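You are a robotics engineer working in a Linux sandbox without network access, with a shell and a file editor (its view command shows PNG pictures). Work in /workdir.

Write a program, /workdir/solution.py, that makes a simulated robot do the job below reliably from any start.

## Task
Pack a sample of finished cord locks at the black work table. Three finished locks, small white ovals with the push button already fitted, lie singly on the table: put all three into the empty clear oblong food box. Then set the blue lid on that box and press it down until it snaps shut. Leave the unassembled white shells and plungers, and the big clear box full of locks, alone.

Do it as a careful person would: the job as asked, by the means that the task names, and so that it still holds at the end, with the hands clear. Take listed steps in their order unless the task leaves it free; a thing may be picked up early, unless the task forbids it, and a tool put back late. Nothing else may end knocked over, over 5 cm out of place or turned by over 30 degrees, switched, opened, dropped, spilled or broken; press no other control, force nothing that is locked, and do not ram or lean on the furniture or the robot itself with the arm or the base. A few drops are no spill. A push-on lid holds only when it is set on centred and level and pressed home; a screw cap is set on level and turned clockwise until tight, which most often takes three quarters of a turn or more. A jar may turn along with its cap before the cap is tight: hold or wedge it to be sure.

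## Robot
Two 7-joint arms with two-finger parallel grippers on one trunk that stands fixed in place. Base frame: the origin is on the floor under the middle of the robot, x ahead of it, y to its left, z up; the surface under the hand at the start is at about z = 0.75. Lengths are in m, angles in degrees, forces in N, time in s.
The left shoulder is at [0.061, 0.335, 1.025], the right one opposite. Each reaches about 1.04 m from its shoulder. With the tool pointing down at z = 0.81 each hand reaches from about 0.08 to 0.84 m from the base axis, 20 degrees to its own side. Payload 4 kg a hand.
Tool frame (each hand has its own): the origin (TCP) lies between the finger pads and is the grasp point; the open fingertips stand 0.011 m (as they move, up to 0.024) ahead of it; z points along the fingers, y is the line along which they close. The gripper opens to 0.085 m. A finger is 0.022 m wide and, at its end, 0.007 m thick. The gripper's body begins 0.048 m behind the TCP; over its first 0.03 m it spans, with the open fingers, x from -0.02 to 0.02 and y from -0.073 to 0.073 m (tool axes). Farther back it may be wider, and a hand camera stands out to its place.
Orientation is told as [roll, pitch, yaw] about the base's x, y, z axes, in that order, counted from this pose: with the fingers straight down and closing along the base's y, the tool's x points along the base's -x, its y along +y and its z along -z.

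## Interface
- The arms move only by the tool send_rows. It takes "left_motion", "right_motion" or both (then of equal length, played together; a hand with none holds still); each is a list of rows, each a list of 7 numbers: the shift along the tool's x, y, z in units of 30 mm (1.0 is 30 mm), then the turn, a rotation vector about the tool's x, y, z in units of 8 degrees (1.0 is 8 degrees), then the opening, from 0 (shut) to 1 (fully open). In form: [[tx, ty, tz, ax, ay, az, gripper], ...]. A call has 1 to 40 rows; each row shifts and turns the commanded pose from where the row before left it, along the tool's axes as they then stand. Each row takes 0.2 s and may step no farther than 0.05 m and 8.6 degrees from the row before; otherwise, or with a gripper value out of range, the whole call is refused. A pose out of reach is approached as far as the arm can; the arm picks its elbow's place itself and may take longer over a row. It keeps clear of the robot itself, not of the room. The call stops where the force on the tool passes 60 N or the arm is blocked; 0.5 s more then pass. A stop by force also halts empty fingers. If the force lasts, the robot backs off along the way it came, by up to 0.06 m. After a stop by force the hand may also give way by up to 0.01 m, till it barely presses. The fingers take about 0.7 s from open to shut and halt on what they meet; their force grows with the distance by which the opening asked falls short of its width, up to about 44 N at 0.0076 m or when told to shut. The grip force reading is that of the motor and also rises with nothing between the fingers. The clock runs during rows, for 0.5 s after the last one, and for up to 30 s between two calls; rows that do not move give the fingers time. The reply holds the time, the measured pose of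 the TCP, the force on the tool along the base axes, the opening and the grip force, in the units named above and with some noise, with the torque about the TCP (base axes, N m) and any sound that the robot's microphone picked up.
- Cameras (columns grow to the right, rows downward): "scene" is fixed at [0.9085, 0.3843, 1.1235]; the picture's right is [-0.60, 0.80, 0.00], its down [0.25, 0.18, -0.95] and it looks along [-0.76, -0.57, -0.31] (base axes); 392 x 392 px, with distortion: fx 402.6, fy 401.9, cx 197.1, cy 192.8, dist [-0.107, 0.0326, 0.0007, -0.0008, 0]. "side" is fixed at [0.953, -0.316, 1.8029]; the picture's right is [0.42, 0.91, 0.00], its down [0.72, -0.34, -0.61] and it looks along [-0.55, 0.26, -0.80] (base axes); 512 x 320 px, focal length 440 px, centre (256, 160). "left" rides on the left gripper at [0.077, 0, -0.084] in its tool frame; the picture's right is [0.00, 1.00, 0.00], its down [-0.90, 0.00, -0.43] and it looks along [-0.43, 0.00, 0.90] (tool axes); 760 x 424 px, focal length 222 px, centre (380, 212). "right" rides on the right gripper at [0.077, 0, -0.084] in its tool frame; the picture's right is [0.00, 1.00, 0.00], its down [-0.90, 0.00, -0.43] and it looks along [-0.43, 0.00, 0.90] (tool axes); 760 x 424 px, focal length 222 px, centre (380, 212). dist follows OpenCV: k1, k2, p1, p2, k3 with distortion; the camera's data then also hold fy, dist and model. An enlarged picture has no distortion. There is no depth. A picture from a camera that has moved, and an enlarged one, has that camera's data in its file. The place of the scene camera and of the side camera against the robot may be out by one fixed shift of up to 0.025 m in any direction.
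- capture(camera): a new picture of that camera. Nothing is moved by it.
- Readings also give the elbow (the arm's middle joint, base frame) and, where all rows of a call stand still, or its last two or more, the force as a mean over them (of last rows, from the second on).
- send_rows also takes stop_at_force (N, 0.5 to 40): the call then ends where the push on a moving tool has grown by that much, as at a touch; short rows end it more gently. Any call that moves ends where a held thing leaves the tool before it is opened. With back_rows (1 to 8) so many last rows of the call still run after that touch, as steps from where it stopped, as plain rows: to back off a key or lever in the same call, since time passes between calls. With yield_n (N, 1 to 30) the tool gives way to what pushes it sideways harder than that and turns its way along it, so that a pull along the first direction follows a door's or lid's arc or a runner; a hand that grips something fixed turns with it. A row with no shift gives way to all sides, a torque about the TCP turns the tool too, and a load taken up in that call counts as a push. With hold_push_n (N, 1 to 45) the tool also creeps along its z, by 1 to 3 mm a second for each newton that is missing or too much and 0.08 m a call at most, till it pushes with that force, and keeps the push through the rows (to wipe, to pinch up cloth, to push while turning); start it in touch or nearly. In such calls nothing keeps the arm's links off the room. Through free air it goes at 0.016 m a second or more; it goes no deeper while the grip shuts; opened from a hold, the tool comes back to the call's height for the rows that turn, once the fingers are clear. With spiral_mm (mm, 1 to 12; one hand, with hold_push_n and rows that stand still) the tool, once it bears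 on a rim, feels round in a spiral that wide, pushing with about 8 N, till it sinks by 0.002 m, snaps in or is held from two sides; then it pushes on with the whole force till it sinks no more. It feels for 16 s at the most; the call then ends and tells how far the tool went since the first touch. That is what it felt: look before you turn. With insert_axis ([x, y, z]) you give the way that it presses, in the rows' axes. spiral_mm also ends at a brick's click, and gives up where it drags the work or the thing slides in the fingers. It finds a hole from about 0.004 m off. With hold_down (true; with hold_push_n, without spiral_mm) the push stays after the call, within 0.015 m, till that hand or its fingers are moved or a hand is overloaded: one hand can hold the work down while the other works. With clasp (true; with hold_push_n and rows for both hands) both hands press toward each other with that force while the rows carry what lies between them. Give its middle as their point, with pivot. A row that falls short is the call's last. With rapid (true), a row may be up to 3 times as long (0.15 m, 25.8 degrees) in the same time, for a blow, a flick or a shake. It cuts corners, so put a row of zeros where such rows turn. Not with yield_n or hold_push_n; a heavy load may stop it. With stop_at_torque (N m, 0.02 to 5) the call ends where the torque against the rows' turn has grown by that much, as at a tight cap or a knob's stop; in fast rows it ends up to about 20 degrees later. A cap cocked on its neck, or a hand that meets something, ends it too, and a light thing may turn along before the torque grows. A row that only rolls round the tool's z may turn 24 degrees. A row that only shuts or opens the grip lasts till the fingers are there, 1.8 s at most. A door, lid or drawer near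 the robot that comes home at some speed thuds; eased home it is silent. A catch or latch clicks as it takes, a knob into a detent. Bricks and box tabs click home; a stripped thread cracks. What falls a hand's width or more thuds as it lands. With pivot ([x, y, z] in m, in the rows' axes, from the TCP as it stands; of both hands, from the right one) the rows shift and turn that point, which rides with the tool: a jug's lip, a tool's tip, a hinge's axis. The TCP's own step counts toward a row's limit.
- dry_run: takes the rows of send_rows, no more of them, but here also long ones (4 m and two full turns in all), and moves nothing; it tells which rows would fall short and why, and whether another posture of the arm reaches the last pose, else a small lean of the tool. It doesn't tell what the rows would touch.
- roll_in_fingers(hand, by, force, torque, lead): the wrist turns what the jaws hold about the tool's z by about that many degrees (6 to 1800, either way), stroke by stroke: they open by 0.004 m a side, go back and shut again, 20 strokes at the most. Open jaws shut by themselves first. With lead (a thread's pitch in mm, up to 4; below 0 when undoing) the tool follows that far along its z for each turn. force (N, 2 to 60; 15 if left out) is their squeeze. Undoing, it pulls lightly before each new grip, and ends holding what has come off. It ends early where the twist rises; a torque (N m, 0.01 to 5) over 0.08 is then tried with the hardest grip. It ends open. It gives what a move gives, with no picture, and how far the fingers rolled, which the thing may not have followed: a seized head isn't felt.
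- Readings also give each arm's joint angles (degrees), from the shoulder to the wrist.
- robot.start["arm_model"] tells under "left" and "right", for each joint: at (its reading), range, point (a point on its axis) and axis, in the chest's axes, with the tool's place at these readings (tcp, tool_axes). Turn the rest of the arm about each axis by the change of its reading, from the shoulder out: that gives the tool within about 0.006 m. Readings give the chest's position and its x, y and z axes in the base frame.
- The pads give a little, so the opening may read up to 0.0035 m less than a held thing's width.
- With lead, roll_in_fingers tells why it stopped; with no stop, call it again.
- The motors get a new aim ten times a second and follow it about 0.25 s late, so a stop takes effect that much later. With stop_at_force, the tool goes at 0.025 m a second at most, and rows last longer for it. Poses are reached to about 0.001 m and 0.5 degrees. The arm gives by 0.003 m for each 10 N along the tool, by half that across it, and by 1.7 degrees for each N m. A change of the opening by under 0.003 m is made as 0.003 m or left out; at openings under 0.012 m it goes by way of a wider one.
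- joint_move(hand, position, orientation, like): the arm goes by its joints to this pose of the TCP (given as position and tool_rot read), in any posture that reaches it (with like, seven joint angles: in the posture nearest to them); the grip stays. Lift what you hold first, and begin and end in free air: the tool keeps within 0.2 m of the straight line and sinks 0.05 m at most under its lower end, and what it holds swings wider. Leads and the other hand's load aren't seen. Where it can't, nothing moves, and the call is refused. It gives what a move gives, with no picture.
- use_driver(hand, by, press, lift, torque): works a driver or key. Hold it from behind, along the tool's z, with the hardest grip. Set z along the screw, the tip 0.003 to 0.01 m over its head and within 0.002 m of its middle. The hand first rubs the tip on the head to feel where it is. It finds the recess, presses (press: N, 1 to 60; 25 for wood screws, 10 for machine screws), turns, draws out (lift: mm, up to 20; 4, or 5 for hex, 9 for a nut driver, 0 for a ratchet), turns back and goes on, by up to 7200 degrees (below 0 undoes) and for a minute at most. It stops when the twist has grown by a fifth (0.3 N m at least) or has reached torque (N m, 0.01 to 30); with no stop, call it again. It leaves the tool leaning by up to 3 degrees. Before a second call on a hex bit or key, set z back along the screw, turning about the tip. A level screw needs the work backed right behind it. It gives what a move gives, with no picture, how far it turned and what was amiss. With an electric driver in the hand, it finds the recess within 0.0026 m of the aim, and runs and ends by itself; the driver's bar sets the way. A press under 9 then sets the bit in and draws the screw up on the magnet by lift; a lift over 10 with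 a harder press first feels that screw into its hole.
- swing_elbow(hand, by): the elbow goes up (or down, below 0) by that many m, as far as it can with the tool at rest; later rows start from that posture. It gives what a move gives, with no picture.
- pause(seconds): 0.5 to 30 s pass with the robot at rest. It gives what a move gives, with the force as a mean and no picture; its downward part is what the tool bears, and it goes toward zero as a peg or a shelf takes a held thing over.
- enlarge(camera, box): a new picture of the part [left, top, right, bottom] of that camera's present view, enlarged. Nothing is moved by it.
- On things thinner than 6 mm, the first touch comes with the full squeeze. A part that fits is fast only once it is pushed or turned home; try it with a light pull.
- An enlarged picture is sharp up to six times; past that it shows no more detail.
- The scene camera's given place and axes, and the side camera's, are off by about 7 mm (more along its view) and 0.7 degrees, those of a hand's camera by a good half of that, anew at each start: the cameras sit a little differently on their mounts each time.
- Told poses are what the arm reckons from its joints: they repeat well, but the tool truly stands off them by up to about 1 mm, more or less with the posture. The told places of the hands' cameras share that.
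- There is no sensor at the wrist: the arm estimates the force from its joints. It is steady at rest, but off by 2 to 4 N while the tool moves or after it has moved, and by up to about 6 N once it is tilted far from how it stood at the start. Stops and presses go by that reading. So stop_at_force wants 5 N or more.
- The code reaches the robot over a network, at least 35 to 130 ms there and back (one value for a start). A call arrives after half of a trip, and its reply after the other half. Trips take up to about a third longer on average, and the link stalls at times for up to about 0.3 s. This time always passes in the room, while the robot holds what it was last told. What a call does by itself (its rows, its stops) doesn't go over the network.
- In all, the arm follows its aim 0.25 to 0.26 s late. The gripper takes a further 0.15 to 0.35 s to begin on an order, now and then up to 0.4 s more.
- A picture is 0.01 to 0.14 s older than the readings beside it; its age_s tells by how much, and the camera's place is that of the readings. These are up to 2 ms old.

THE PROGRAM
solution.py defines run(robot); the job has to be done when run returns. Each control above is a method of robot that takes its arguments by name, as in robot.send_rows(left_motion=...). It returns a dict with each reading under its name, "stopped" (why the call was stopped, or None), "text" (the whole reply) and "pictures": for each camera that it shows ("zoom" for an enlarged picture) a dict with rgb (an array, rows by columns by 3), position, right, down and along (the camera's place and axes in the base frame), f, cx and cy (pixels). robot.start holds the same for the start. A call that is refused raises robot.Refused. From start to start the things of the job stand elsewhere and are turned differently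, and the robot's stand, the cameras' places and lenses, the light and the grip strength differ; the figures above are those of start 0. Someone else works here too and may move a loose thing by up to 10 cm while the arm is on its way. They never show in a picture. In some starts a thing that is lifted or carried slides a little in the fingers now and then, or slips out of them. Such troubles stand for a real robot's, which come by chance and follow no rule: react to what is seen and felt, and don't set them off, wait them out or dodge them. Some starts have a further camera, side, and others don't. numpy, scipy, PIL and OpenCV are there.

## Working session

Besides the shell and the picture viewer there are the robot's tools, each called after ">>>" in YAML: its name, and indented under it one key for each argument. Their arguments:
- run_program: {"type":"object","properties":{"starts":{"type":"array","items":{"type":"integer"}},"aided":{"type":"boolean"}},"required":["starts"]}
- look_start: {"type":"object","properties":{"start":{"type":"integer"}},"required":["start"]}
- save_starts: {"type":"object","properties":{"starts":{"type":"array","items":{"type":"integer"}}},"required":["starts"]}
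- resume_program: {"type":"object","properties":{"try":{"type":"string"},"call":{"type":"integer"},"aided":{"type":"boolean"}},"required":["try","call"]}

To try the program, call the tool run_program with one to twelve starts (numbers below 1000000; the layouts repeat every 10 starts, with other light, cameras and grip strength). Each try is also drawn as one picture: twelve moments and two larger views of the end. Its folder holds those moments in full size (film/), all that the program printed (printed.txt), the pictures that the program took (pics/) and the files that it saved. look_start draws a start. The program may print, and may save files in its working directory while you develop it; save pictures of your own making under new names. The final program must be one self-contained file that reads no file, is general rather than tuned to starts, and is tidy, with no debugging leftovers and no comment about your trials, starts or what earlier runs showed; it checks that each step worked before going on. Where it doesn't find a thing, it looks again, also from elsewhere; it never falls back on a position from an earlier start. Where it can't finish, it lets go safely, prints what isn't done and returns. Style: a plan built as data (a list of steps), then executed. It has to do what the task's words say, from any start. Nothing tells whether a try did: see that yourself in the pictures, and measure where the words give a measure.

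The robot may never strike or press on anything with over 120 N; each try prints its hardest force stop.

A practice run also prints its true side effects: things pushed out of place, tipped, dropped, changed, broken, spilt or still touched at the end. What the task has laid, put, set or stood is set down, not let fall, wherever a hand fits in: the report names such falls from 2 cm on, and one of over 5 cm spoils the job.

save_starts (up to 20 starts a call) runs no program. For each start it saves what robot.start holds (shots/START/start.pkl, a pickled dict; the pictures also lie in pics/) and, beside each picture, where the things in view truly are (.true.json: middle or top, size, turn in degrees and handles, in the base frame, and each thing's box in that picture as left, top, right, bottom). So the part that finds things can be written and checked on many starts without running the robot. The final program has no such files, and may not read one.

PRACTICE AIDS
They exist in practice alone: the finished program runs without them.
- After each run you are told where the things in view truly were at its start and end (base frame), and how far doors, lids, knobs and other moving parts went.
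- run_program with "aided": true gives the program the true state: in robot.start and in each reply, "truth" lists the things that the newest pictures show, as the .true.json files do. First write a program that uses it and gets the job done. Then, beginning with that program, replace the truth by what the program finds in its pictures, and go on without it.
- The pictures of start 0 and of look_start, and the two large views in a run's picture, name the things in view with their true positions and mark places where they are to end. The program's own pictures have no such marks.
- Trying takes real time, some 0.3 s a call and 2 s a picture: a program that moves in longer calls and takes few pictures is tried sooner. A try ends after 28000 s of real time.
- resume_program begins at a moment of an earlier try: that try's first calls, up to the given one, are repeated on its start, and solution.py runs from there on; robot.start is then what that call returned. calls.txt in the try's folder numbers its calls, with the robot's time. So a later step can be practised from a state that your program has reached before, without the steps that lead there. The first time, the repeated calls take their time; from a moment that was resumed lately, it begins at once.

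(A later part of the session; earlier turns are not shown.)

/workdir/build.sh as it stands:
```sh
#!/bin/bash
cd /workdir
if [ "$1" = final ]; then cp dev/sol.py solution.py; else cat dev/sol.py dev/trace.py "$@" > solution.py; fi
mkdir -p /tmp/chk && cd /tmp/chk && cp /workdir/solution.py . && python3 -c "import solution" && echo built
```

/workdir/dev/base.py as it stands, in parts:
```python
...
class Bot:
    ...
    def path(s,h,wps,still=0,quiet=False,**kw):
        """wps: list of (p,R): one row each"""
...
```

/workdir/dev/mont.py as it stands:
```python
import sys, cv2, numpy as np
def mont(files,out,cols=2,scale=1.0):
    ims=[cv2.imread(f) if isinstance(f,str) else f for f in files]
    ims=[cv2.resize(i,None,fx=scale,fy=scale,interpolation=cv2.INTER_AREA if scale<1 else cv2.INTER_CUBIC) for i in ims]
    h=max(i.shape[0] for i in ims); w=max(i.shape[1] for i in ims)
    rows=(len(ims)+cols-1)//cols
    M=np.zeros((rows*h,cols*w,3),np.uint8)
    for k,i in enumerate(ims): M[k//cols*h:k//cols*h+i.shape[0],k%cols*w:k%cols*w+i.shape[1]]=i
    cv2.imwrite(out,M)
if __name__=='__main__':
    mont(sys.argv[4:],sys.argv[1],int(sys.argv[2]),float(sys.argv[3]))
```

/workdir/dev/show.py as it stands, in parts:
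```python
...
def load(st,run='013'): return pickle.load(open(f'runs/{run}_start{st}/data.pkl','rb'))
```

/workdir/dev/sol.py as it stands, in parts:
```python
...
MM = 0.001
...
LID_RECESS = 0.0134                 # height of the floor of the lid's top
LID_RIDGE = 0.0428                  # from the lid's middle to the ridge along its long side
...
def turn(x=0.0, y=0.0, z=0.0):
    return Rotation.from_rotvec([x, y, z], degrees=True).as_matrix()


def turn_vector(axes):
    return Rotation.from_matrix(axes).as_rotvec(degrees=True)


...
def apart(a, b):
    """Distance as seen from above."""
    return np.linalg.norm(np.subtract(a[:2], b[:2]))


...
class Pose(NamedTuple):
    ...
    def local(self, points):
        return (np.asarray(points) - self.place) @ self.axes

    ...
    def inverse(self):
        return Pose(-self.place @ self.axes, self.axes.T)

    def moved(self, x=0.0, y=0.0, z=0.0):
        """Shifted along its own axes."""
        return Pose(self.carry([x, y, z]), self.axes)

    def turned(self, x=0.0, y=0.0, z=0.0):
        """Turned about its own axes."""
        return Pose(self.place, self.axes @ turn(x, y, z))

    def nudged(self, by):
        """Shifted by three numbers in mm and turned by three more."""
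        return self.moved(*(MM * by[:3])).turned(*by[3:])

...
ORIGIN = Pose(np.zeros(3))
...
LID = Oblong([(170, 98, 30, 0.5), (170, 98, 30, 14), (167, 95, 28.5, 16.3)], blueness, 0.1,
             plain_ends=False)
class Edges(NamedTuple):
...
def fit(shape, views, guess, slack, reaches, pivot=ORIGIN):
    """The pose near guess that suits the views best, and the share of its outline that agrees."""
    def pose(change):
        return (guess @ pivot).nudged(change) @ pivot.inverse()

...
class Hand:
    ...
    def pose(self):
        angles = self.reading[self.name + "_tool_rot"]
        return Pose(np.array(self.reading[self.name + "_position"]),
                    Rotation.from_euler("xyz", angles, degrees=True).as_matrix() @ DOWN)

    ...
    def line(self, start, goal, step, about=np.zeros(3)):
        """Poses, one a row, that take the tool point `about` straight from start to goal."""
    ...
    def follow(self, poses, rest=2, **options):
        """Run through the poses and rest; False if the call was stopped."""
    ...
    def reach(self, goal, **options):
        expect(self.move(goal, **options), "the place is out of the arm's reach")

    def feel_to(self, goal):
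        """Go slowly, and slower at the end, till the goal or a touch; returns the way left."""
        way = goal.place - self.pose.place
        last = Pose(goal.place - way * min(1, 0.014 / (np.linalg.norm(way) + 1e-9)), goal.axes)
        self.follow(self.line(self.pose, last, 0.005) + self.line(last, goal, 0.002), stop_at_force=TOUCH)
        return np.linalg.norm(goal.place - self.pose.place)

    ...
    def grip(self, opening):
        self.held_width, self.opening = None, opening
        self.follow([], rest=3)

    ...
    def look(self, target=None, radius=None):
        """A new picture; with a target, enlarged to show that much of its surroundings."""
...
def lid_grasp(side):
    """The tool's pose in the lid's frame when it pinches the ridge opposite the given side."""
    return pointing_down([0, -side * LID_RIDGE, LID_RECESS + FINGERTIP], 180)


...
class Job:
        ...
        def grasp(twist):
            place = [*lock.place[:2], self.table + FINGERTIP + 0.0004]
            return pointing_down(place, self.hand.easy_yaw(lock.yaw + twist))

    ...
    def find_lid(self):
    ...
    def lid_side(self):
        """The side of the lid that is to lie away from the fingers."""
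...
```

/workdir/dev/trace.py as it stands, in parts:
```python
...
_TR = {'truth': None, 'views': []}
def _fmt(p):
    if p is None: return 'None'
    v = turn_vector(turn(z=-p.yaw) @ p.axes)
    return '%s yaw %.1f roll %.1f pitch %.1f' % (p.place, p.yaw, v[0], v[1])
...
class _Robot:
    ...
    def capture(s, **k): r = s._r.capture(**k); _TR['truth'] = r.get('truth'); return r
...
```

View /workdir/dbg/a.png

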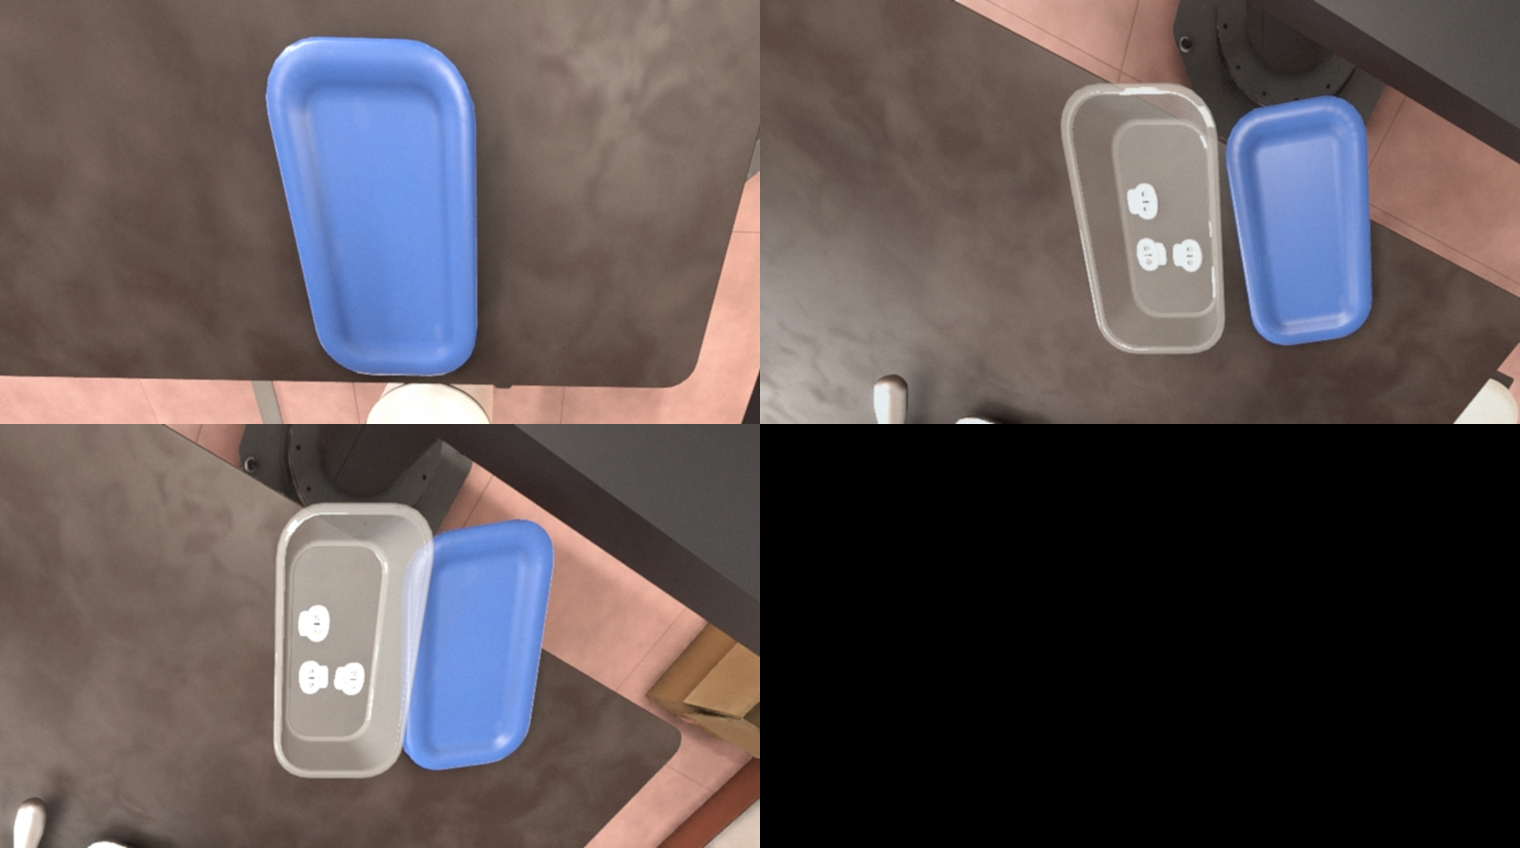

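```bash
cd /workdir && cat > dev/res.py <<'E'

# ======== dev: resume helpers
def resumed(robot, opening=0.0):
    r = _Robot(robot)
    a = robot.capture(camera='right'); b = robot.capture(camera='left')
    st = dict(b); st['pictures'] = {**a['pictures'], **b['pictures']}; r.start = st
    job = Job(r)
    for h in job.hands:
        h.opening = h.width if h.width > 0.03 else opening
        if h.side * h.yaw < -45: h.yaw += 360 * h.side
    return r, job
def truth(robot, name, cam='left'):
    for c in (cam, 'scene'):
        t = [o for o in robot.capture(camera=c).get('truth') or [] if o['name'] == name]
        if t: return t[0]
E
cat > dev/e20.py <<'E'
def run(robot):
    r, job = resumed(robot); h = job.hands[1]
    home = h.pose
    for k in range(4):
        h.follow([], rest=20); _print('still', h.reading['time_s'], h.width)
    for k in range(8):
        if h.width < 0.005: break
        goal = home.moved(x=0.06 * (k % 2 == 0)).turned(z=20 * (k % 2 == 0))
        ok = h.follow(h.line(h.pose, goal, 0.03)); o = truth(robot, 'lid')
        _print('move', h.reading['time_s'], h.width, h.reading['stopped'], h.pose.local(o['centre']), o['tilt'])
E
./build.sh dev/res.py dev/e20.py; grep -n "capture" runs/015_start3/calls.txt | tail -4;  grep -n "capture" runs/015_start8/calls.txt | tail -4; grep -n "capture" runs/015_start9/calls.txt | tail -4
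```

```text
built
15:15 34.1 s capture
68:68 162.5 s capture
78:78 178.1 s capture
82:82 182.3 s capture
15:15 25.6 s capture
68:68 135.4 s capture
78:78 151.0 s capture
158:158 256.5 s capture
3:3 4.0 s capture
15:15 33.7 s capture
68:68 141.4 s capture
78:78 156.5 s capture
```

>>> resume_program:
  try: "runs/015_start2"
  call: 78
  aided: true

```text
start 2: the program crashed; ended at 174 s after 2 calls; force stops 0; side effects: lidded box/cap is still touched; picture: runs/016_start2/film.png
truly, at the start (base frame, m): finished cord lock middle [0.63, 0.13, 0.754], turned 90.0 degrees; lidded box middle [0.498, -0.001, 0.78], turned -92.0 degrees; finished cord lock middle [0.49, -0.13, 0.754], turned 90.0 degrees; finished cord lock middle [0.41, -0.11, 0.754], turned 90.0 degrees; cord lock button middle [0.417, -0.11, 0.754], slid to -0.0 (shut 0.0, open 0.004); cord lock button middle [0.497, -0.13, 0.754], slid to -0.0 (shut 0.0, open 0.004); lid middle [0.51, 0.22, 0.763], turned 90.0 degrees; bench scale tare button middle [0.634, -0.085, 0.769], slid to -0.0 (shut 0.0, open 0.002); parts scoop middle [0.698, -0.162, 0.771], turned 180.0 degrees; bench scale middle [0.72, -0.03, 0.759], turned -90.0 degrees; cord lock button middle [0.637, 0.13, 0.754], slid to -0.0 (shut 0.0, open 0.004); spring stock bag middle [0.672, -0.345, 0.761]
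truly, at the end (base frame, m): finished cord lock middle [0.513, 0.013, 0.758], turned -86.0 degrees; lidded box middle [0.498, -0.004, 0.78], turned -92.0 degrees; finished cord lock middle [0.483, 0.014, 0.758], turned 179.0 degrees; finished cord lock middle [0.512, -0.025, 0.758], turned 88.0 degrees; lid middle [0.51, 0.22, 0.845], turned 90.0 degrees; cord lock button middle [0.507, 0.012, 0.758], slid to -0.0 (shut 0.0, open 0.004); cord lock button middle [0.519, -0.025, 0.758], slid to -0.0 (shut 0.0, open 0.004); bench scale tare button middle [0.634, -0.085, 0.769], slid to -0.0 (shut 0.0, open 0.002); bench scale middle [0.72, -0.03, 0.759], turned -90.0 degrees; work lamp middle [0.88, 0.111, 0.978], turned 0.0 degrees; shell stock bag middle [0.669, -0.452, 0.766]
truly, parts that move: cord lock button slides from 0 (shut) to 4 (open) mm: -0 at the start, -0 to 3.5 on the way, -0 at the end; bench scale tare button slides from 0 (shut) to 2 (open) mm: -0 at the start, -0 to -0 on the way, -0 at the end
Traceback (most recent call last):
  File "solution.py", line 1016, in run
    r, job = resumed(robot); h = job.hands[1]
             ~~~~~~~^^^^^^^
  File "solution.py", line 1006, in resumed
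    job = Job(r)
  File "solution.py", line 543, in __init__
    self.hands = [Hand(robot, "right", -1), Hand(robot, "left", 1)]
                  ~~~~^^^^^^^^^^^^^^^^^^^^
  File "solution.py", line 426, in __init__
    self.yaw = yaw_of(self.pose.axes @ DOWN)    # counted on through whole turns
                      ^^^^^^^^^
  File "solution.py", line 437, in pose
    angles = self.reading[self.name + "_tool_rot"]
             ~~~~~~~~~~~~^^^^^^^^^^^^^^^^^^^^^^^^^
KeyError: 'right_tool_rot'
```

```bash
cd /workdir && sed -i "s/    st = dict(b); st\['pictures'\]/    st = dict(robot.pause(seconds=0.5)); st['pictures']/" dev/res.py && ./build.sh dev/res.py dev/e20.py
```

```text
built
```

>>> resume_program:
  try: "runs/015_start2"
  call: 78
  aided: true

```text
start 2: the program ran to its end; ended at 205 s after 23 calls; force stops 0; side effects: none; picture: runs/017_start2/film.png
truly, at the start (base frame, m): finished cord lock middle [0.63, 0.13, 0.754], turned 90.0 degrees; lidded box middle [0.498, -0.001, 0.78], turned -92.0 degrees; finished cord lock middle [0.49, -0.13, 0.754], turned 90.0 degrees; finished cord lock middle [0.41, -0.11, 0.754], turned 90.0 degrees; cord lock button middle [0.417, -0.11, 0.754], slid to -0.0 (shut 0.0, open 0.004); cord lock button middle [0.497, -0.13, 0.754], slid to -0.0 (shut 0.0, open 0.004); lid middle [0.51, 0.22, 0.763], turned 90.0 degrees; bench scale tare button middle [0.634, -0.085, 0.769], slid to -0.0 (shut 0.0, open 0.002); parts scoop middle [0.698, -0.162, 0.771], turned 180.0 degrees; bench scale middle [0.72, -0.03, 0.759], turned -90.0 degrees; cord lock button middle [0.637, 0.13, 0.754], slid to -0.0 (shut 0.0, open 0.004); spring stock bag middle [0.672, -0.345, 0.761]
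truly, at the end (base frame, m): finished cord lock middle [0.513, 0.013, 0.758], turned -86.0 degrees; lidded box middle [0.498, -0.004, 0.78], turned -92.0 degrees; finished cord lock middle [0.483, 0.014, 0.758], turned 179.0 degrees; finished cord lock middle [0.512, -0.025, 0.758], turned 88.0 degrees; lid middle [0.52, 0.206, 0.763], turned 86.0 degrees; cord lock button middle [0.507, 0.012, 0.758], slid to -0.0 (shut 0.0, open 0.004); cord lock button middle [0.519, -0.025, 0.758], slid to -0.0 (shut 0.0, open 0.004); bench scale tare button middle [0.634, -0.085, 0.769], slid to -0.0 (shut 0.0, open 0.002); bench scale middle [0.72, -0.03, 0.759], turned -90.0 degrees; work lamp middle [0.88, 0.111, 0.978], turned 0.0 degrees; shell stock bag middle [0.669, -0.452, 0.766]
truly, parts that move: cord lock button slides from 0 (shut) to 4 (open) mm: -0 at the start, -0 to -0 on the way, -0 at the end; bench scale tare button slides from 0 (shut) to 2 (open) mm: -0 at the start, -0 to -0 on the way, -0 at the end
still 179.1 0.0121
still 183.6 0.0121
still 188.2 0.0121
still 192.7 0.0121
move 194.3 0.0121 None [-0.0006 -0.0422  0.0295] 3
move 195.8 0.0121 None [ 0.0002 -0.0421  0.0292] 3
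move 197.4 0.0121 None [-0.0004 -0.0427  0.0288] 4
move 199.0 0.0121 None [-0.0001 -0.0423  0.0322] 4
move 200.6 0.0121 None [-0.0004 -0.0424  0.0324] 4
move 202.2 0.0121 None [-0.0002 -0.0418  0.032 ] 4
move 203.8 0.0121 None [-0.0008 -0.0424  0.0324] 4
move 205.0 0.0 stopped in row 4 (left hand): the held thing left the tool; the commanded pose is now the measured one [ 0.0089 -0.0507  0.1127] 3
```

```bash
cd /workdir && cat > dev/e20.py <<'E'
def run(robot):
    r, job = resumed(robot); h = job.hands[1]
    home = h.pose
    for k in range(24):
        if h.width < 0.005: break
        goal = home.moved(x=0.06 * (k % 2 == 0)).turned(z=20 * (k % 2 == 0))
        ok = h.follow(h.line(h.pose, goal, 0.03))
        if k % 3 == 2 or not ok:
            o = truth(robot, 'lid')
            _print('move', h.reading['time_s'], h.width, h.reading['stopped'], h.pose.local(o['centre']), o['tilt'])
E
./build.sh dev/res.py dev/e20.py
```

```text
built
```

>>> resume_program:
  try: "runs/015_start3"
  call: 78
  aided: true

```text
start 3: the program ran to its end; ended at 192 s after 14 calls; force stops 0; side effects: none; picture: runs/018_start3/film.png
truly, at the start (base frame, m): finished cord lock middle [0.63, 0.08, 0.754], turned 90.0 degrees; lidded box middle [0.541, -0.047, 0.78], turned -95.0 degrees; finished cord lock middle [0.49, -0.18, 0.754], turned 90.0 degrees; finished cord lock middle [0.41, -0.16, 0.754], turned 90.0 degrees; lid middle [0.51, 0.17, 0.763], turned 90.0 degrees; cord lock button middle [0.637, 0.08, 0.754], slid to -0.0 (shut 0.0, open 0.004); cord lock button middle [0.417, -0.16, 0.754], slid to -0.0 (shut 0.0, open 0.004); cord lock button middle [0.497, -0.18, 0.754], slid to -0.0 (shut 0.0, open 0.004); bench scale tare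 button middle [0.634, -0.135, 0.769], slid to -0.0 (shut 0.0, open 0.002)
truly, at the end (base frame, m): finished cord lock middle [0.557, -0.03, 0.758], turned -84.0 degrees; lidded box middle [0.541, -0.047, 0.78], turned -95.0 degrees; finished cord lock middle [0.528, -0.027, 0.758], turned -116.0 degrees; finished cord lock middle [0.552, -0.07, 0.758], turned 84.0 degrees; lid middle [0.488, 0.175, 0.763], turned 91.0 degrees; cord lock button middle [0.55, -0.031, 0.758], slid to -0.0 (shut 0.0, open 0.004); cord lock button middle [0.559, -0.071, 0.758], slid to -0.0 (shut 0.0, open 0.004); bench scale middle [0.72, -0.08, 0.759], turned -90.0 degrees; work lamp middle [0.88, 0.061, 0.978], turned 0.0 degrees; bench scale tare button middle [0.634, -0.135, 0.769], slid to -0.0 (shut 0.0, open 0.002); work lamp switch middle [0.927, 0.133, 0.772], slid to -0.0 (shut 0.0, open 0.002); parts scoop middle [0.698, -0.212, 0.771], turned 180.0 degrees; spring stock bag middle [0.672, -0.395, 0.761]
truly, parts that move: cord lock button slides from 0 (shut) to 4 (open) mm: -0 at the start, -0 to -0 on the way, -0 at the end; bench scale tare button slides from 0 (shut) to 2 (open) mm: -0 at the start, -0 to -0 on the way, -0 at the end; work lamp switch slides from 0 (shut) to 2 (open) mm: -0 at the start, -0 to -0 on the way, -0 at the end
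move 183.9 0.012 None [0.0008 0.0427 0.0288] 3
move 188.6 0.012 None [0.0005 0.0431 0.0295] 3
move 191.6 0.0 stopped in row 5 (left hand): the held thing left the tool; the commanded pose is now the measured one [-0.0081  0.0645  0.1114] 3
```

```bash
cd /workdir && cat > dev/e21.py <<'E'
def run(robot):
    r, job = resumed(robot, 0.012); h = job.hands[0]
    home = h.pose
    for k in range(30):
        if h.width < 0.015: break
        goal = home.moved(x=0.06 * (k % 2 == 0)).turned(z=20 * (k % 2 == 0))
        ok = h.follow(h.line(h.pose, goal, 0.03))
        if k % 3 == 2 or not ok:
            os = [o for c in ('right', 'scene') for o in robot.capture(camera=c).get('truth') or [] if o['name'] == 'finished cord lock']
            o = min(os, key=lambda o: np.linalg.norm(o['centre'] - h.pose.place))
            _print('move', h.reading['time_s'], h.width, h.reading['stopped'], h.pose.local(o['centre']), o['tilt'], round(o['yaw'] - h.yaw))
E
./build.sh dev/res.py dev/e21.py; grep -n "grip 0.012" -A3 runs/015_start3/trace.txt | head -5 | cut -c1-150; sed -n 16,26p runs/015_start3/calls.txt
```

```text
built
20:   grip 0.012 -> 0.0241 21.6 [-0.1, 1.0, 2.1]
21-    t47.6 r n7 [0.4095, -0.1591, 0.8706] [-0.1, 0.0, -0.2] F [0.3, -0.1, 0.9] w 0.0241   
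22-    t49.6 r n7 [0.554, -0.065, 0.8695] [-5.8, 0.1, -5.4] F [-0.8, 0.3, 1.3] w 0.0241   
23-   box [ 0.54   -0.0464  0.8105] yaw 84.5 roll -0.0 pitch -0.0 [('lidded b', [0.541, -0.047, 0.78], -95.0, 0)]
--
16 36.2 s send_rows
17 36.2 s enlarge
18 38.3 s send_rows
19 44.1 s send_rows
20 45.6 s send_rows
21 47.6 s send_rows
22 49.6 s send_rows
23 49.6 s enlarge
24 50.8 s send_rows
25 55.6 s send_rows
26 57.1 s send_rows
```

>>> resume_program:
  try: "runs/015_start3"
  call: 21
  aided: true

```text
start 3: the program ran to its end; ended at 97 s after 53 calls; force stops 0; side effects: cord lock is still touched; picture: runs/019_start3/film.png
truly, at the start (base frame, m): finished cord lock middle [0.63, 0.08, 0.754], turned 90.0 degrees; lidded box middle [0.541, -0.047, 0.78], turned -95.0 degrees; finished cord lock middle [0.49, -0.18, 0.754], turned 90.0 degrees; finished cord lock middle [0.41, -0.16, 0.754], turned 90.0 degrees; lid middle [0.51, 0.17, 0.763], turned 90.0 degrees; cord lock button middle [0.637, 0.08, 0.754], slid to -0.0 (shut 0.0, open 0.004); cord lock button middle [0.417, -0.16, 0.754], slid to -0.0 (shut 0.0, open 0.004); cord lock button middle [0.497, -0.18, 0.754], slid to -0.0 (shut 0.0, open 0.004); bench scale tare button middle [0.634, -0.135, 0.769], slid to -0.0 (shut 0.0, open 0.002)
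truly, at the end (base frame, m): finished cord lock middle [0.63, 0.08, 0.754], turned 90.0 degrees; lidded box middle [0.541, -0.047, 0.78], turned -95.0 degrees; finished cord lock middle [0.49, -0.18, 0.754], turned 90.0 degrees; finished cord lock middle [0.409, -0.16, 0.849], turned 76.0 degrees; cord lock button middle [0.416, -0.162, 0.849], slid to -0.0 (shut 0.0, open 0.004); cord lock button middle [0.497, -0.18, 0.754], slid to -0.0 (shut 0.0, open 0.004); bench scale tare button middle [0.634, -0.135, 0.769], slid to -0.0 (shut 0.0, open 0.002); parts scoop middle [0.698, -0.212, 0.771], turned 180.0 degrees; bench scale middle [0.72, -0.08, 0.759], turned -90.0 degrees; cord lock button middle [0.637, 0.08, 0.754], slid to -0.0 (shut 0.0, open 0.004); lid middle [0.51, 0.17, 0.763], turned 90.0 degrees; spring stock bag middle [0.672, -0.395, 0.761]; shell stock bag middle [0.669, -0.502, 0.766]
truly, parts that move: cord lock button slides from 0 (shut) to 4 (open) mm: -0 at the start, -0 to -0 on the way, -0 at the end; bench scale tare button slides from 0 (shut) to 2 (open) mm: -0 at the start, -0 to -0 on the way, -0 at the end
move 53.5 0.0241 None [-0.0002  0.0005  0.0208] 90 90
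move 58.2 0.0241 None [-0.0001 -0.0003  0.021 ] 90 90
move 63.0 0.0241 None [-0.0005 -0.0003  0.0208] 90 90
move 67.9 0.0241 None [ 0.0006 -0.0003  0.0206] 90 89
move 72.7 0.0235 None [0.0004 0.     0.0209] 90 78
move 77.5 0.0235 None [ 0.0007 -0.0004  0.0213] 90 78
move 82.3 0.0232 None [0.0002 0.0003 0.0208] 90 76
move 87.0 0.0232 None [ 0.0007 -0.0005  0.021 ] 90 76
move 91.8 0.0232 None [ 0.0006 -0.      0.0206] 90 77
move 96.6 0.0232 None [ 0.0006 -0.0005  0.0213] 90 77
```

```bash
cd /workdir && sed -n 79,90p runs/015_start8/calls.txt; grep "calib left" runs/015_start{2,8,9}/trace.txt | cut -c1-200; cat >> dev/res.py <<'E'
def prime(job, mounts, box):
    for h in job.hands:
        if h.name in mounts: h.mount = ORIGIN.nudged(np.array(mounts[h.name], float)); h.calibrated = True
    job.box = Pose(np.array(box[:3]), turn(z=box[3])); job.hand = job.hands[1]
KNOWN = {8: ({'left': [2.938, -1.4056, 2.5378, -0.1732, 0.101, 0.1652]}, [0.5072, -0.0608, 0.8117, 166.2], [0.5168, -0.0411, 0.8079, -17.5]),
         2: ({'left': [-3.3677, -3.5165, 0.4971, -0.1016, -0.2367, -0.3614]}, [0.4984, -0.0049, 0.8113, 87.9], [0.5727, 0.1023, 0.7646, -67]),
         9: ({'left': [0.8749, -0.4738, 2.3951, -0.3391, -0.1731, 0.1545]}, [0.3313, 0.0071, 0.8115, 25.1], [0.292, 0.104, 0.75, -146])}
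def known(job):
    p = job.hands[1].pose.place
    k = min(KNOWN, key=lambda k: apart(KNOWN[k][1], p)); m, b, l = KNOWN[k]
    prime(job, m, b); job.lid = Pose(np.array(l[:3]), turn(z=l[3]))
E
cat > dev/e22.py <<'E'
def run(robot):
  try:
    r, job = resumed(robot); known(job); h = job.hands[1]
    for delta in (4, 0, 1, -1, 2):
        job.find_lid(); side = job.lid_side(); grasp = job.lid @ lid_grasp(side)
        _print('lid', _fmt(job.lid), 'side', side, 'delta', delta)
        h.opening = 0.026
        h.reach(grasp.moved(z=-0.04)); h.reach(grasp.moved(z=-0.007), step=0.008)
        def see(tag):
            ridge = Pose(np.array([0, -side * LID_RIDGE, LID_RECESS]))
            lid, ag = fit(LID, [h.look()], job.lid, (5, 5, 5, 8, 8, 3), (10, 5, 3, 1.5), ridge)
            o = [o for o in _TR['truth'] if o['name'] == 'lid'][0]
            e = (lid @ lid_grasp(side)).inverse() @ h.pose
            _print('  ', tag, _fmt(lid), 'ag %.2f' % ag, 'tool off grasp', e.place * 1000, turn_vector(e.axes).round(1), 'F', h.reading['left_wrist_force'], 'w', h.width, o['centre'], o['tilt'])
            return lid
        lid = see('above'); grasp = lid @ lid_grasp(side)
        h.feel_to(grasp.moved(z=delta * MM)); see('down ')
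        h.grip(0.0); see('shut ')
        h.grip(0.026); h.reach(h.pose.moved(z=-0.04))
  finally: _pk.dump(_TR['views'], open('views.pkl', 'wb'))
E
./build.sh dev/res.py dev/e22.py
```

```text
79 154.2 s send_rows
80 154.3 s enlarge
81 156.1 s send_rows
82 157.7 s send_rows
83 159.8 s send_rows
84 159.9 s enlarge
85 161.7 s send_rows
86 161.8 s enlarge
87 163.4 s send_rows
88 163.5 s enlarge
89 165.2 s send_rows
90 165.3 s enlarge
runs/015_start2/trace.txt:   calib left [-3.3677 -3.5165  0.4971] [-0.1016 -0.2367 -0.3614] box [ 0.4983 -0.0016  0.8113] yaw 87.9 roll 0.0 pitch -0.0 [('lidded b', [0.498, -0.001, 0.78], -92.0, 0)]
runs/015_start8/trace.txt:   calib left [ 2.938  -1.4056  2.5378] [-0.1732  0.101   0.1652] box [ 0.5066 -0.0613  0.8117] yaw 166.0 roll -0.0 pitch 0.0 [('lidded b', [0.508, -0.061, 0.78], 166.0, 0)]
runs/015_start9/trace.txt:   calib left [ 0.8749 -0.4738  2.3951] [-0.3391 -0.1731  0.1545] box [0.3341 0.0084 0.8115] yaw 25.2 roll 0.0 pitch -0.0 [('lidded b', [0.334, 0.009, 0.78], 25.0, 0)]
built
```

>>> resume_program:
  try: "runs/015_start8"
  call: 86
  aided: true

```text
start 8: the program crashed; ended at 180 s after 12 calls; force stops 0; side effects: none; picture: runs/020_start8/film.png
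truly, at the start (base frame, m): finished cord lock middle [0.63, 0.08, 0.754], turned 90.0 degrees; lidded box middle [0.508, -0.061, 0.78], turned 166.0 degrees; finished cord lock middle [0.49, -0.18, 0.754], turned 90.0 degrees; finished cord lock middle [0.41, -0.16, 0.754], turned 90.0 degrees; cord lock button middle [0.497, -0.18, 0.754], slid to -0.0 (shut 0.0, open 0.004); cord lock button middle [0.417, -0.16, 0.754], slid to -0.0 (shut 0.0, open 0.004); lid middle [0.51, 0.171, 0.763], turned 90.0 degrees; bench scale tare button middle [0.634, -0.135, 0.769], slid to -0.0 (shut 0.0, open 0.002); parts scoop middle [0.698, -0.212, 0.771], turned -180.0 degrees; spring stock bag middle [0.672, -0.395, 0.761]; cord lock button middle [0.637, 0.08, 0.754], slid to -0.0 (shut 0.0, open 0.004); bench scale middle [0.72, -0.08, 0.759], turned -90.0 degrees; shell stock bag middle [0.669, -0.501, 0.766]; clear cup middle [0.805, -0.415, 0.785], turned 90.0 degrees
truly, at the end (base frame, m): finished cord lock middle [0.522, -0.079, 0.758], turned 165.0 degrees; lidded box middle [0.508, -0.061, 0.78], turned 166.0 degrees; finished cord lock middle [0.483, -0.069, 0.758], turned -14.0 degrees; finished cord lock middle [0.53, -0.049, 0.758], turned -26.0 degrees; lid middle [0.519, -0.039, 0.816], turned 162.0 degrees; cord lock button middle [0.481, -0.076, 0.758], slid to -0.0 (shut 0.0, open 0.004); cord lock button middle [0.527, -0.055, 0.758], slid to -0.0 (shut 0.0, open 0.004); cord lock button middle [0.524, -0.073, 0.758], slid to -0.0 (shut 0.0, open 0.004); bench scale tare button middle [0.634, -0.135, 0.769], slid to -0.0 (shut 0.0, open 0.002); bench scale middle [0.72, -0.08, 0.759], turned -90.0 degrees; parts scoop middle [0.698, -0.212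, 0.771], turned -180.0 degrees
truly, parts that move: cord lock button slides from 0 (shut) to 4 (open) mm: -0 at the start, -0 to -0 on the way, -0 at the end; bench scale tare button slides from 0 (shut) to 2 (open) mm: -0 at the start, -0 to -0 on the way, -0 at the end; work lamp switch slides from 0 (shut) to 2 (open) mm: -0 at the start, -0 to -0 on the way, -0 at the end
Traceback (most recent call last):
  File "solution.py", line 1030, in run
    job.find_lid(); side = job.lid_side(); grasp = job.lid @ lid_grasp(side)
    ~~~~~~~~~~~~^^
  File "solution.py", line 983, in g
    r = f(*a, **k); after(r, *a, **k); return r
  File "solution.py", line 808, in find_lid
    lid = rough and self.measure_lid(rough)
                    ~~~~~~~~~~~~~~~~^^^^^^^
  File "solution.py", line 784, in measure_lid
    hand = self.hand_for(rough.place, self.box.place)
  File "solution.py", line 583, in hand_for
    self.calibrate(hand)
    ~~~~~~~~~~~~~~^^^^^^
  File "solution.py", line 983, in g
    r = f(*a, **k); after(r, *a, **k); return r
  File "solution.py", line 636, in calibrate
    expect(seen, "the box is not where it was")
    ~~~~~~^^^^^^^^^^^^^^^^^^^^^^^^^^^^^^^^^^^^^
  File "solution.py", line 57, in expect
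    raise Setback(otherwise)
<run_path>.Setback: the box is not where it was
```

>>> resume_program:
  try: "runs/015_start2"
  call: 84
  aided: true

```text
start 2: the program crashed; ended at 187 s after 8 calls; force stops 0; side effects: none; picture: runs/021_start2/film.png
truly, at the start (base frame, m): finished cord lock middle [0.63, 0.13, 0.754], turned 90.0 degrees; lidded box middle [0.498, -0.001, 0.78], turned -92.0 degrees; finished cord lock middle [0.49, -0.13, 0.754], turned 90.0 degrees; finished cord lock middle [0.41, -0.11, 0.754], turned 90.0 degrees; cord lock button middle [0.417, -0.11, 0.754], slid to -0.0 (shut 0.0, open 0.004); cord lock button middle [0.497, -0.13, 0.754], slid to -0.0 (shut 0.0, open 0.004); lid middle [0.51, 0.22, 0.763], turned 90.0 degrees; bench scale tare button middle [0.634, -0.085, 0.769], slid to -0.0 (shut 0.0, open 0.002); parts scoop middle [0.698, -0.162, 0.771], turned 180.0 degrees; bench scale middle [0.72, -0.03, 0.759], turned -90.0 degrees; cord lock button middle [0.637, 0.13, 0.754], slid to -0.0 (shut 0.0, open 0.004); spring stock bag middle [0.672, -0.345, 0.761]
truly, at the end (base frame, m): finished cord lock middle [0.513, 0.013, 0.758], turned -86.0 degrees; lidded box middle [0.498, -0.004, 0.78], turned -92.0 degrees; finished cord lock middle [0.483, 0.014, 0.758], turned 179.0 degrees; finished cord lock middle [0.512, -0.025, 0.758], turned 88.0 degrees; lid middle [0.563, 0.103, 0.788], turned 110.0 degrees; cord lock button middle [0.507, 0.012, 0.758], slid to -0.0 (shut 0.0, open 0.004); cord lock button middle [0.483, 0.021, 0.758], slid to -0.0 (shut 0.0, open 0.004); bench scale middle [0.72, -0.03, 0.759], turned -90.0 degrees; cord lock button middle [0.519, -0.025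, 0.758], slid to -0.0 (shut 0.0, open 0.004); bench scale tare button middle [0.634, -0.085, 0.769], slid to -0.0 (shut 0.0, open 0.002); work lamp middle [0.88, 0.111, 0.978], turned 0.0 degrees; work lamp switch middle [0.927, 0.183, 0.772], slid to -0.0 (shut 0.0, open 0.002); parts scoop middle [0.698, -0.162, 0.771], turned 180.0 degrees; long lilac cord middle [0.876, -0.214, 0.782]; purple cord bag middle [0.876, -0.217, 0.785]; long lilac cord middle [0.876, -0.215, 0.776]
truly, parts that move: cord lock button slides from 0 (shut) to 4 (open) mm: -0 at the start, -0 to -0 on the way, -0 at the end; bench scale tare button slides from 0 (shut) to 2 (open) mm: -0 at the start, -0 to -0 on the way, -0 at the end; work lamp switch slides from 0 (shut) to 2 (open) mm: -0 at the start, -0 to -0 on the way, -0 at the end
lid [0.5586 0.1002 0.7812] yaw -69.3 roll -39.3 pitch 0.0 side -1 delta 4
Traceback (most recent call last):
  File "solution.py", line 1033, in run
    h.reach(grasp.moved(z=-0.04)); h.reach(grasp.moved(z=-0.007), step=0.008)
    ~~~~~~~^^^^^^^^^^^^^^^^^^^^^^
  File "solution.py", line 494, in reach
    expect(self.move(goal, **options), "the place is out of the arm's reach")
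    ~~~~~~^^^^^^^^^^^^^^^^^^^^^^^^^^^^^^^^^^^^^^^^^^^^^^^^^^^^^^^^^^^^^^^^^^^
  File "solution.py", line 57, in expect
    raise Setback(otherwise)
<run_path>.Setback: the place is out of the arm's reach
```

```bash
cd /workdir && cat runs/020_start8/trace.txt | cut -c1-200; cat runs/021_start2/trace.txt | cut -c1-200;  python3 - <<'E'
import pickle,cv2,numpy as np,sys
sys.path.insert(0,'dev')
from mont import mont
ims=[]
for f in ('020_start8','021_start2'):
    V=pickle.load(open(f'runs/{f}/views.pkl','rb'))
    for v in V:
        im=v['rgb'][...,::-1]
        sc=min(520/im.shape[1],420/im.shape[0]); ims.append(cv2.resize(im,None,fx=sc,fy=sc,interpolation=cv2.INTER_AREA))
mont(ims,'dbg/a.png',3)
E
```

```text
    t165.7 l n10 [0.4977, 0.1252, 0.9096] [0.0, -0.1, 113.1] F [-0.8, 0.2, 1.0] w 0.0851   
    t167.6 l n6 [0.6086, 0.1722, 0.9098] [0.0, -0.1, 113.1] F [0.1, 1.5, 0.6] w 0.0851   
    t171.1 l n14 [0.6158, 0.1283, 1.0057] [-0.3, -0.1, 30.0] F [1.4, -0.2, 0.6] w 0.0851   
    t174.4 l n13 [0.331, 0.4206, 1.051] [0.0, 0.3, 44.8] F [0.4, 0.8, 1.8] w 0.0851   
    t179.5 r n22 [0.447, 0.0047, 0.9775] [-0.1, 0.0, 170.0] F [-0.2, 1.2, -0.1] w 0.0851   
    t183.5 l n7 [0.4966, 0.1269, 0.9101] [-0.4, -0.1, 112.9] F [-0.1, 0.2, -0.7] w 0.0847   
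    t185.3 l n6 [0.6081, 0.1744, 0.9093] [0.1, -0.1, 113.2] F [0.4, -0.2, -1.1] w 0.0847   
   lid [0.5586 0.1002 0.7812] yaw -69.3 roll -39.3 pitch 0.0 [('lidded b', [0.498, -0.004, 0.78], -92.0, 0), ('lid', [0.563, 0.103, 0.788], 110.0, 40)]
    t187.2 l n8 [0.63, 0.1403, 0.8368] [30.4, 0.1, 111.2] F [-0.3, -1.2, -2.3] w 0.026   
```

View /workdir/dbg/a.png

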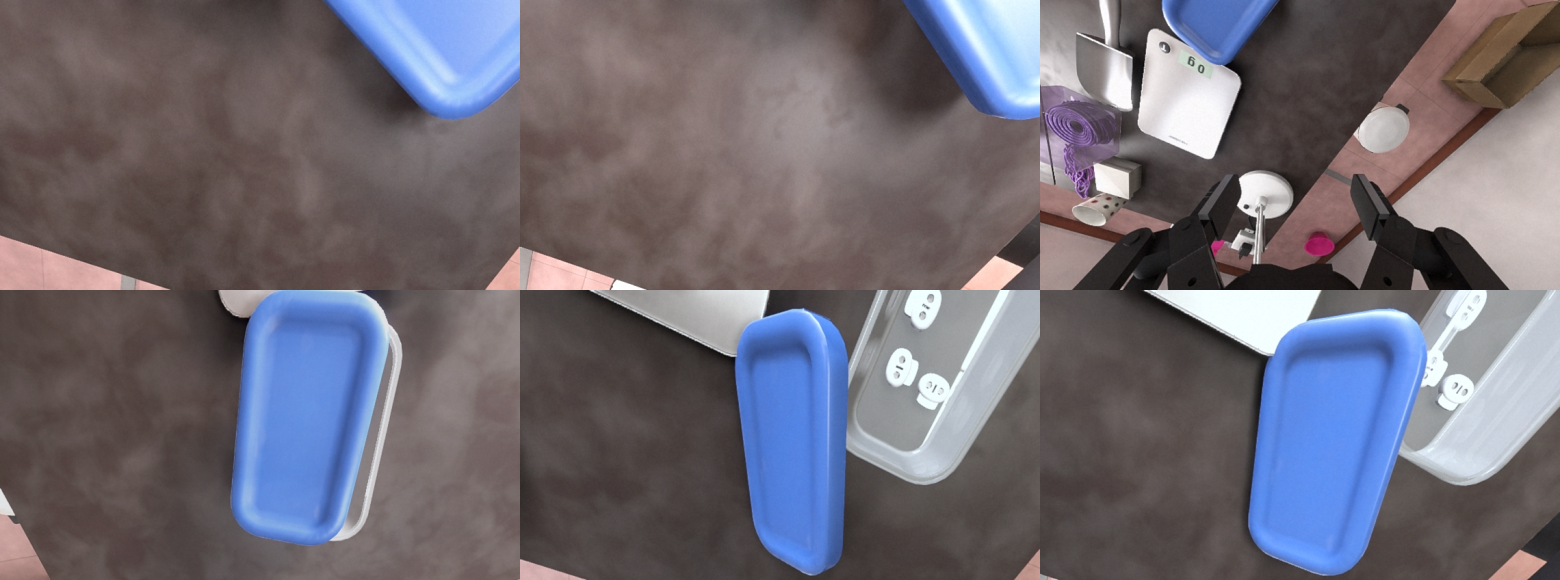

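```bash
cd /workdir && python3 - <<'E'
s=open('dev/res.py').read()
s=s.replace("""    p = job.hands[1].pose.place
    k = min(KNOWN, key=lambda k: apart(KNOWN[k][1], p)); m, b, l = KNOWN[k]""","""    p = truth(job.hands[1].robot, 'lidded box')['centre']
    k = min(KNOWN, key=lambda k: apart(KNOWN[k][1], p)); m, b, l = KNOWN[k]""")
open('dev/res.py','w').write(s)
E
./build.sh dev/res.py dev/e22.py
```

```text
built
```

>>> resume_program:
  try: "runs/015_start8"
  call: 86
  aided: true

```text
start 8: the program ran to its end; ended at 244 s after 72 calls; force stops 0; side effects: none; picture: runs/022_start8/film.png
truly, at the start (base frame, m): finished cord lock middle [0.63, 0.08, 0.754], turned 90.0 degrees; lidded box middle [0.508, -0.061, 0.78], turned 166.0 degrees; finished cord lock middle [0.49, -0.18, 0.754], turned 90.0 degrees; finished cord lock middle [0.41, -0.16, 0.754], turned 90.0 degrees; cord lock button middle [0.497, -0.18, 0.754], slid to -0.0 (shut 0.0, open 0.004); cord lock button middle [0.417, -0.16, 0.754], slid to -0.0 (shut 0.0, open 0.004); lid middle [0.51, 0.171, 0.763], turned 90.0 degrees; bench scale tare button middle [0.634, -0.135, 0.769], slid to -0.0 (shut 0.0, open 0.002); parts scoop middle [0.698, -0.212, 0.771], turned -180.0 degrees; spring stock bag middle [0.672, -0.395, 0.761]; cord lock button middle [0.637, 0.08, 0.754], slid to -0.0 (shut 0.0, open 0.004); bench scale middle [0.72, -0.08, 0.759], turned -90.0 degrees; shell stock bag middle [0.669, -0.501, 0.766]; clear cup middle [0.805, -0.415, 0.785], turned 90.0 degrees
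truly, at the end (base frame, m): finished cord lock middle [0.522, -0.079, 0.758], turned 166.0 degrees; lidded box middle [0.508, -0.061, 0.78], turned 166.0 degrees; finished cord lock middle [0.483, -0.069, 0.758], turned -14.0 degrees; finished cord lock middle [0.53, -0.049, 0.758], turned -26.0 degrees; lid middle [0.518, 0.0, 0.792], turned 168.0 degrees; cord lock button middle [0.527, -0.055, 0.758], slid to -0.0 (shut 0.0, open 0.004); cord lock button middle [0.524, -0.073, 0.758], slid to -0.0 (shut 0.0, open 0.004); cord lock button middle [0.481, -0.076, 0.758], slid to -0.0 (shut 0.0, open 0.004); bench scale tare button middle [0.634, -0.135, 0.769], slid to -0.0 (shut 0.0, open 0.002); bench scale middle [0.72, -0.08, 0.759], turned -90.0 degrees; parts scoop middle [0.698, -0.212, 0.771], turned -180.0 degrees; spring stock bag middle [0.672, -0.395, 0.761]
truly, parts that move: cord lock button slides from 0 (shut) to 4 (open) mm: -0 at the start, -0 to -0 on the way, -0 at the end; bench scale tare button slides from 0 (shut) to 2 (open) mm: -0 at the start, -0 to -0 on the way, -0 at the end
819] 0
lid [ 0.5163 -0.0046  0.7861] yaw -11.2 roll -46.7 pitch 0.1 side -1 delta 0
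   above [ 0.5172 -0.0032  0.7864] yaw -11.0 roll -46.9 pitch 0.3 ag 0.95 tool off grasp [-0.0596  1.5369 -5.7487] [-0.2  0.1  0.4] F [0.3, 1.5, -0.9] w 0.0259 [0.519, 0.002, 0.791] 47
   down  [ 0.5173 -0.0036  0.7868] yaw -11.1 roll -46.8 pitch 0.3 ag 0.92 tool off grasp [-0.6096 -0.868  -0.1758] [-0.   0.   0.1] F [-0.8, 2.3, -0.8] w 0.0259 [0.519, 0.002, 0.791] 47
   shut  [ 0.517  -0.0045  0.7874] yaw -11.5 roll -47.0 pitch 0.3 ag 0.92 tool off grasp [-0.9731 -1.9322 -0.6001] [ 0.2  0.4 -0.2] F [1.2, 1.9, -0.2] w 0.0 [0.519, 0.001, 0.792] 48
lid [ 0.5159 -0.0064  0.7864] yaw -11.7 roll -47.7 pitch 0.1 side -1 delta 1
   above [ 0.517  -0.0053  0.7874] yaw -11.6 roll -48.0 pitch 0.3 ag 0.93 tool off grasp [-1.1616  0.482  -5.5185] [ 0.3 -0.   0.2] F [1.0, 2.3, -2.5] w 0.0259 [0.519, 0.0, 0.792] 48
   down  [ 0.5169 -0.0051  0.7869] yaw -11.5 roll -47.9 pitch 0.3 ag 0.92 tool off grasp [0.4678 0.3409 0.2525] [-0.2  0.1 -0.1] F [-0.3, 2.6, -1.5] w 0.0259 [0.519, 0.0, 0.792] 48
   shut  [ 0.5169 -0.0054  0.7871] yaw -11.5 roll -47.9 pitch 0.3 ag 0.88 tool off grasp [0.3588 0.0251 0.2034] [-0.2  0.1 -0. ] F [-0.5, 2.7, -1.6] w 0.0121 [0.519, 0.0, 0.792] 48
lid [ 0.5159 -0.0068  0.7864] yaw -11.8 roll -47.8 pitch 0.1 side -1 delta -1
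   above [ 0.517  -0.0055  0.7871] yaw -11.6 roll -48.2 pitch 0.3 ag 0.95 tool off grasp [-0.8015  0.9357 -5.2154] [0.3 0.2 0.4] F [-0.8, 2.3, -1.6] w 0.0259 [0.519, 0.0, 0.792] 48
   down  [ 0.5171 -0.0057  0.7872] yaw -11.7 roll -48.2 pitch 0.2 ag 0.92 tool off grasp [-0.2988  0.353  -2.1891] [ 0.   0.3 -0.3] F [0.6, 2.5, -1.6] w 0.0265 [0.519, 0.0, 0.792] 48
   shut  [ 0.5171 -0.0058  0.7872] yaw -11.8 roll -48.3 pitch 0.2 ag 0.93 tool off grasp [-0.408   0.2476 -2.2702] [ 0.1  0.4 -0.4] F [0.8, 2.4, -1.4] w 0.0 [0.519, 0.0, 0.792] 48
lid [ 0.5159 -0.0067  0.7867] yaw -11.9 roll -48.0 pitch 0.1 side -1 delta 2
   above [ 0.5169 -0.0055  0.7873] yaw -11.8 roll -48.3 pitch 0.3 ag 0.95 tool off grasp [-0.507   0.5041 -5.2467] [0.4 0.  0.1] F [1.2, 2.6, -2.0] w 0.0259 [0.519, 0.0, 0.792] 48
   down  [ 0.517  -0.0055  0.7874] yaw -11.8 roll -48.1 pitch 0.3 ag 0.92 tool off grasp [-0.1699 -0.196   1.1819] [0.2 0.  0.1] F [1.0, 1.8, -0.7] w 0.0256 [0.519, 0.0, 0.792] 48
   shut  [ 0.5173 -0.0039  0.7887] yaw -11.8 roll -50.4 pitch 0.2 ag 0.90 tool off grasp [-0.0511  0.5645  1.8442] [2.1 0.1 0.3] F [1.2, 2.1, -0.9] w 0.0121 [0.519, 0.002, 0.793] 51
```

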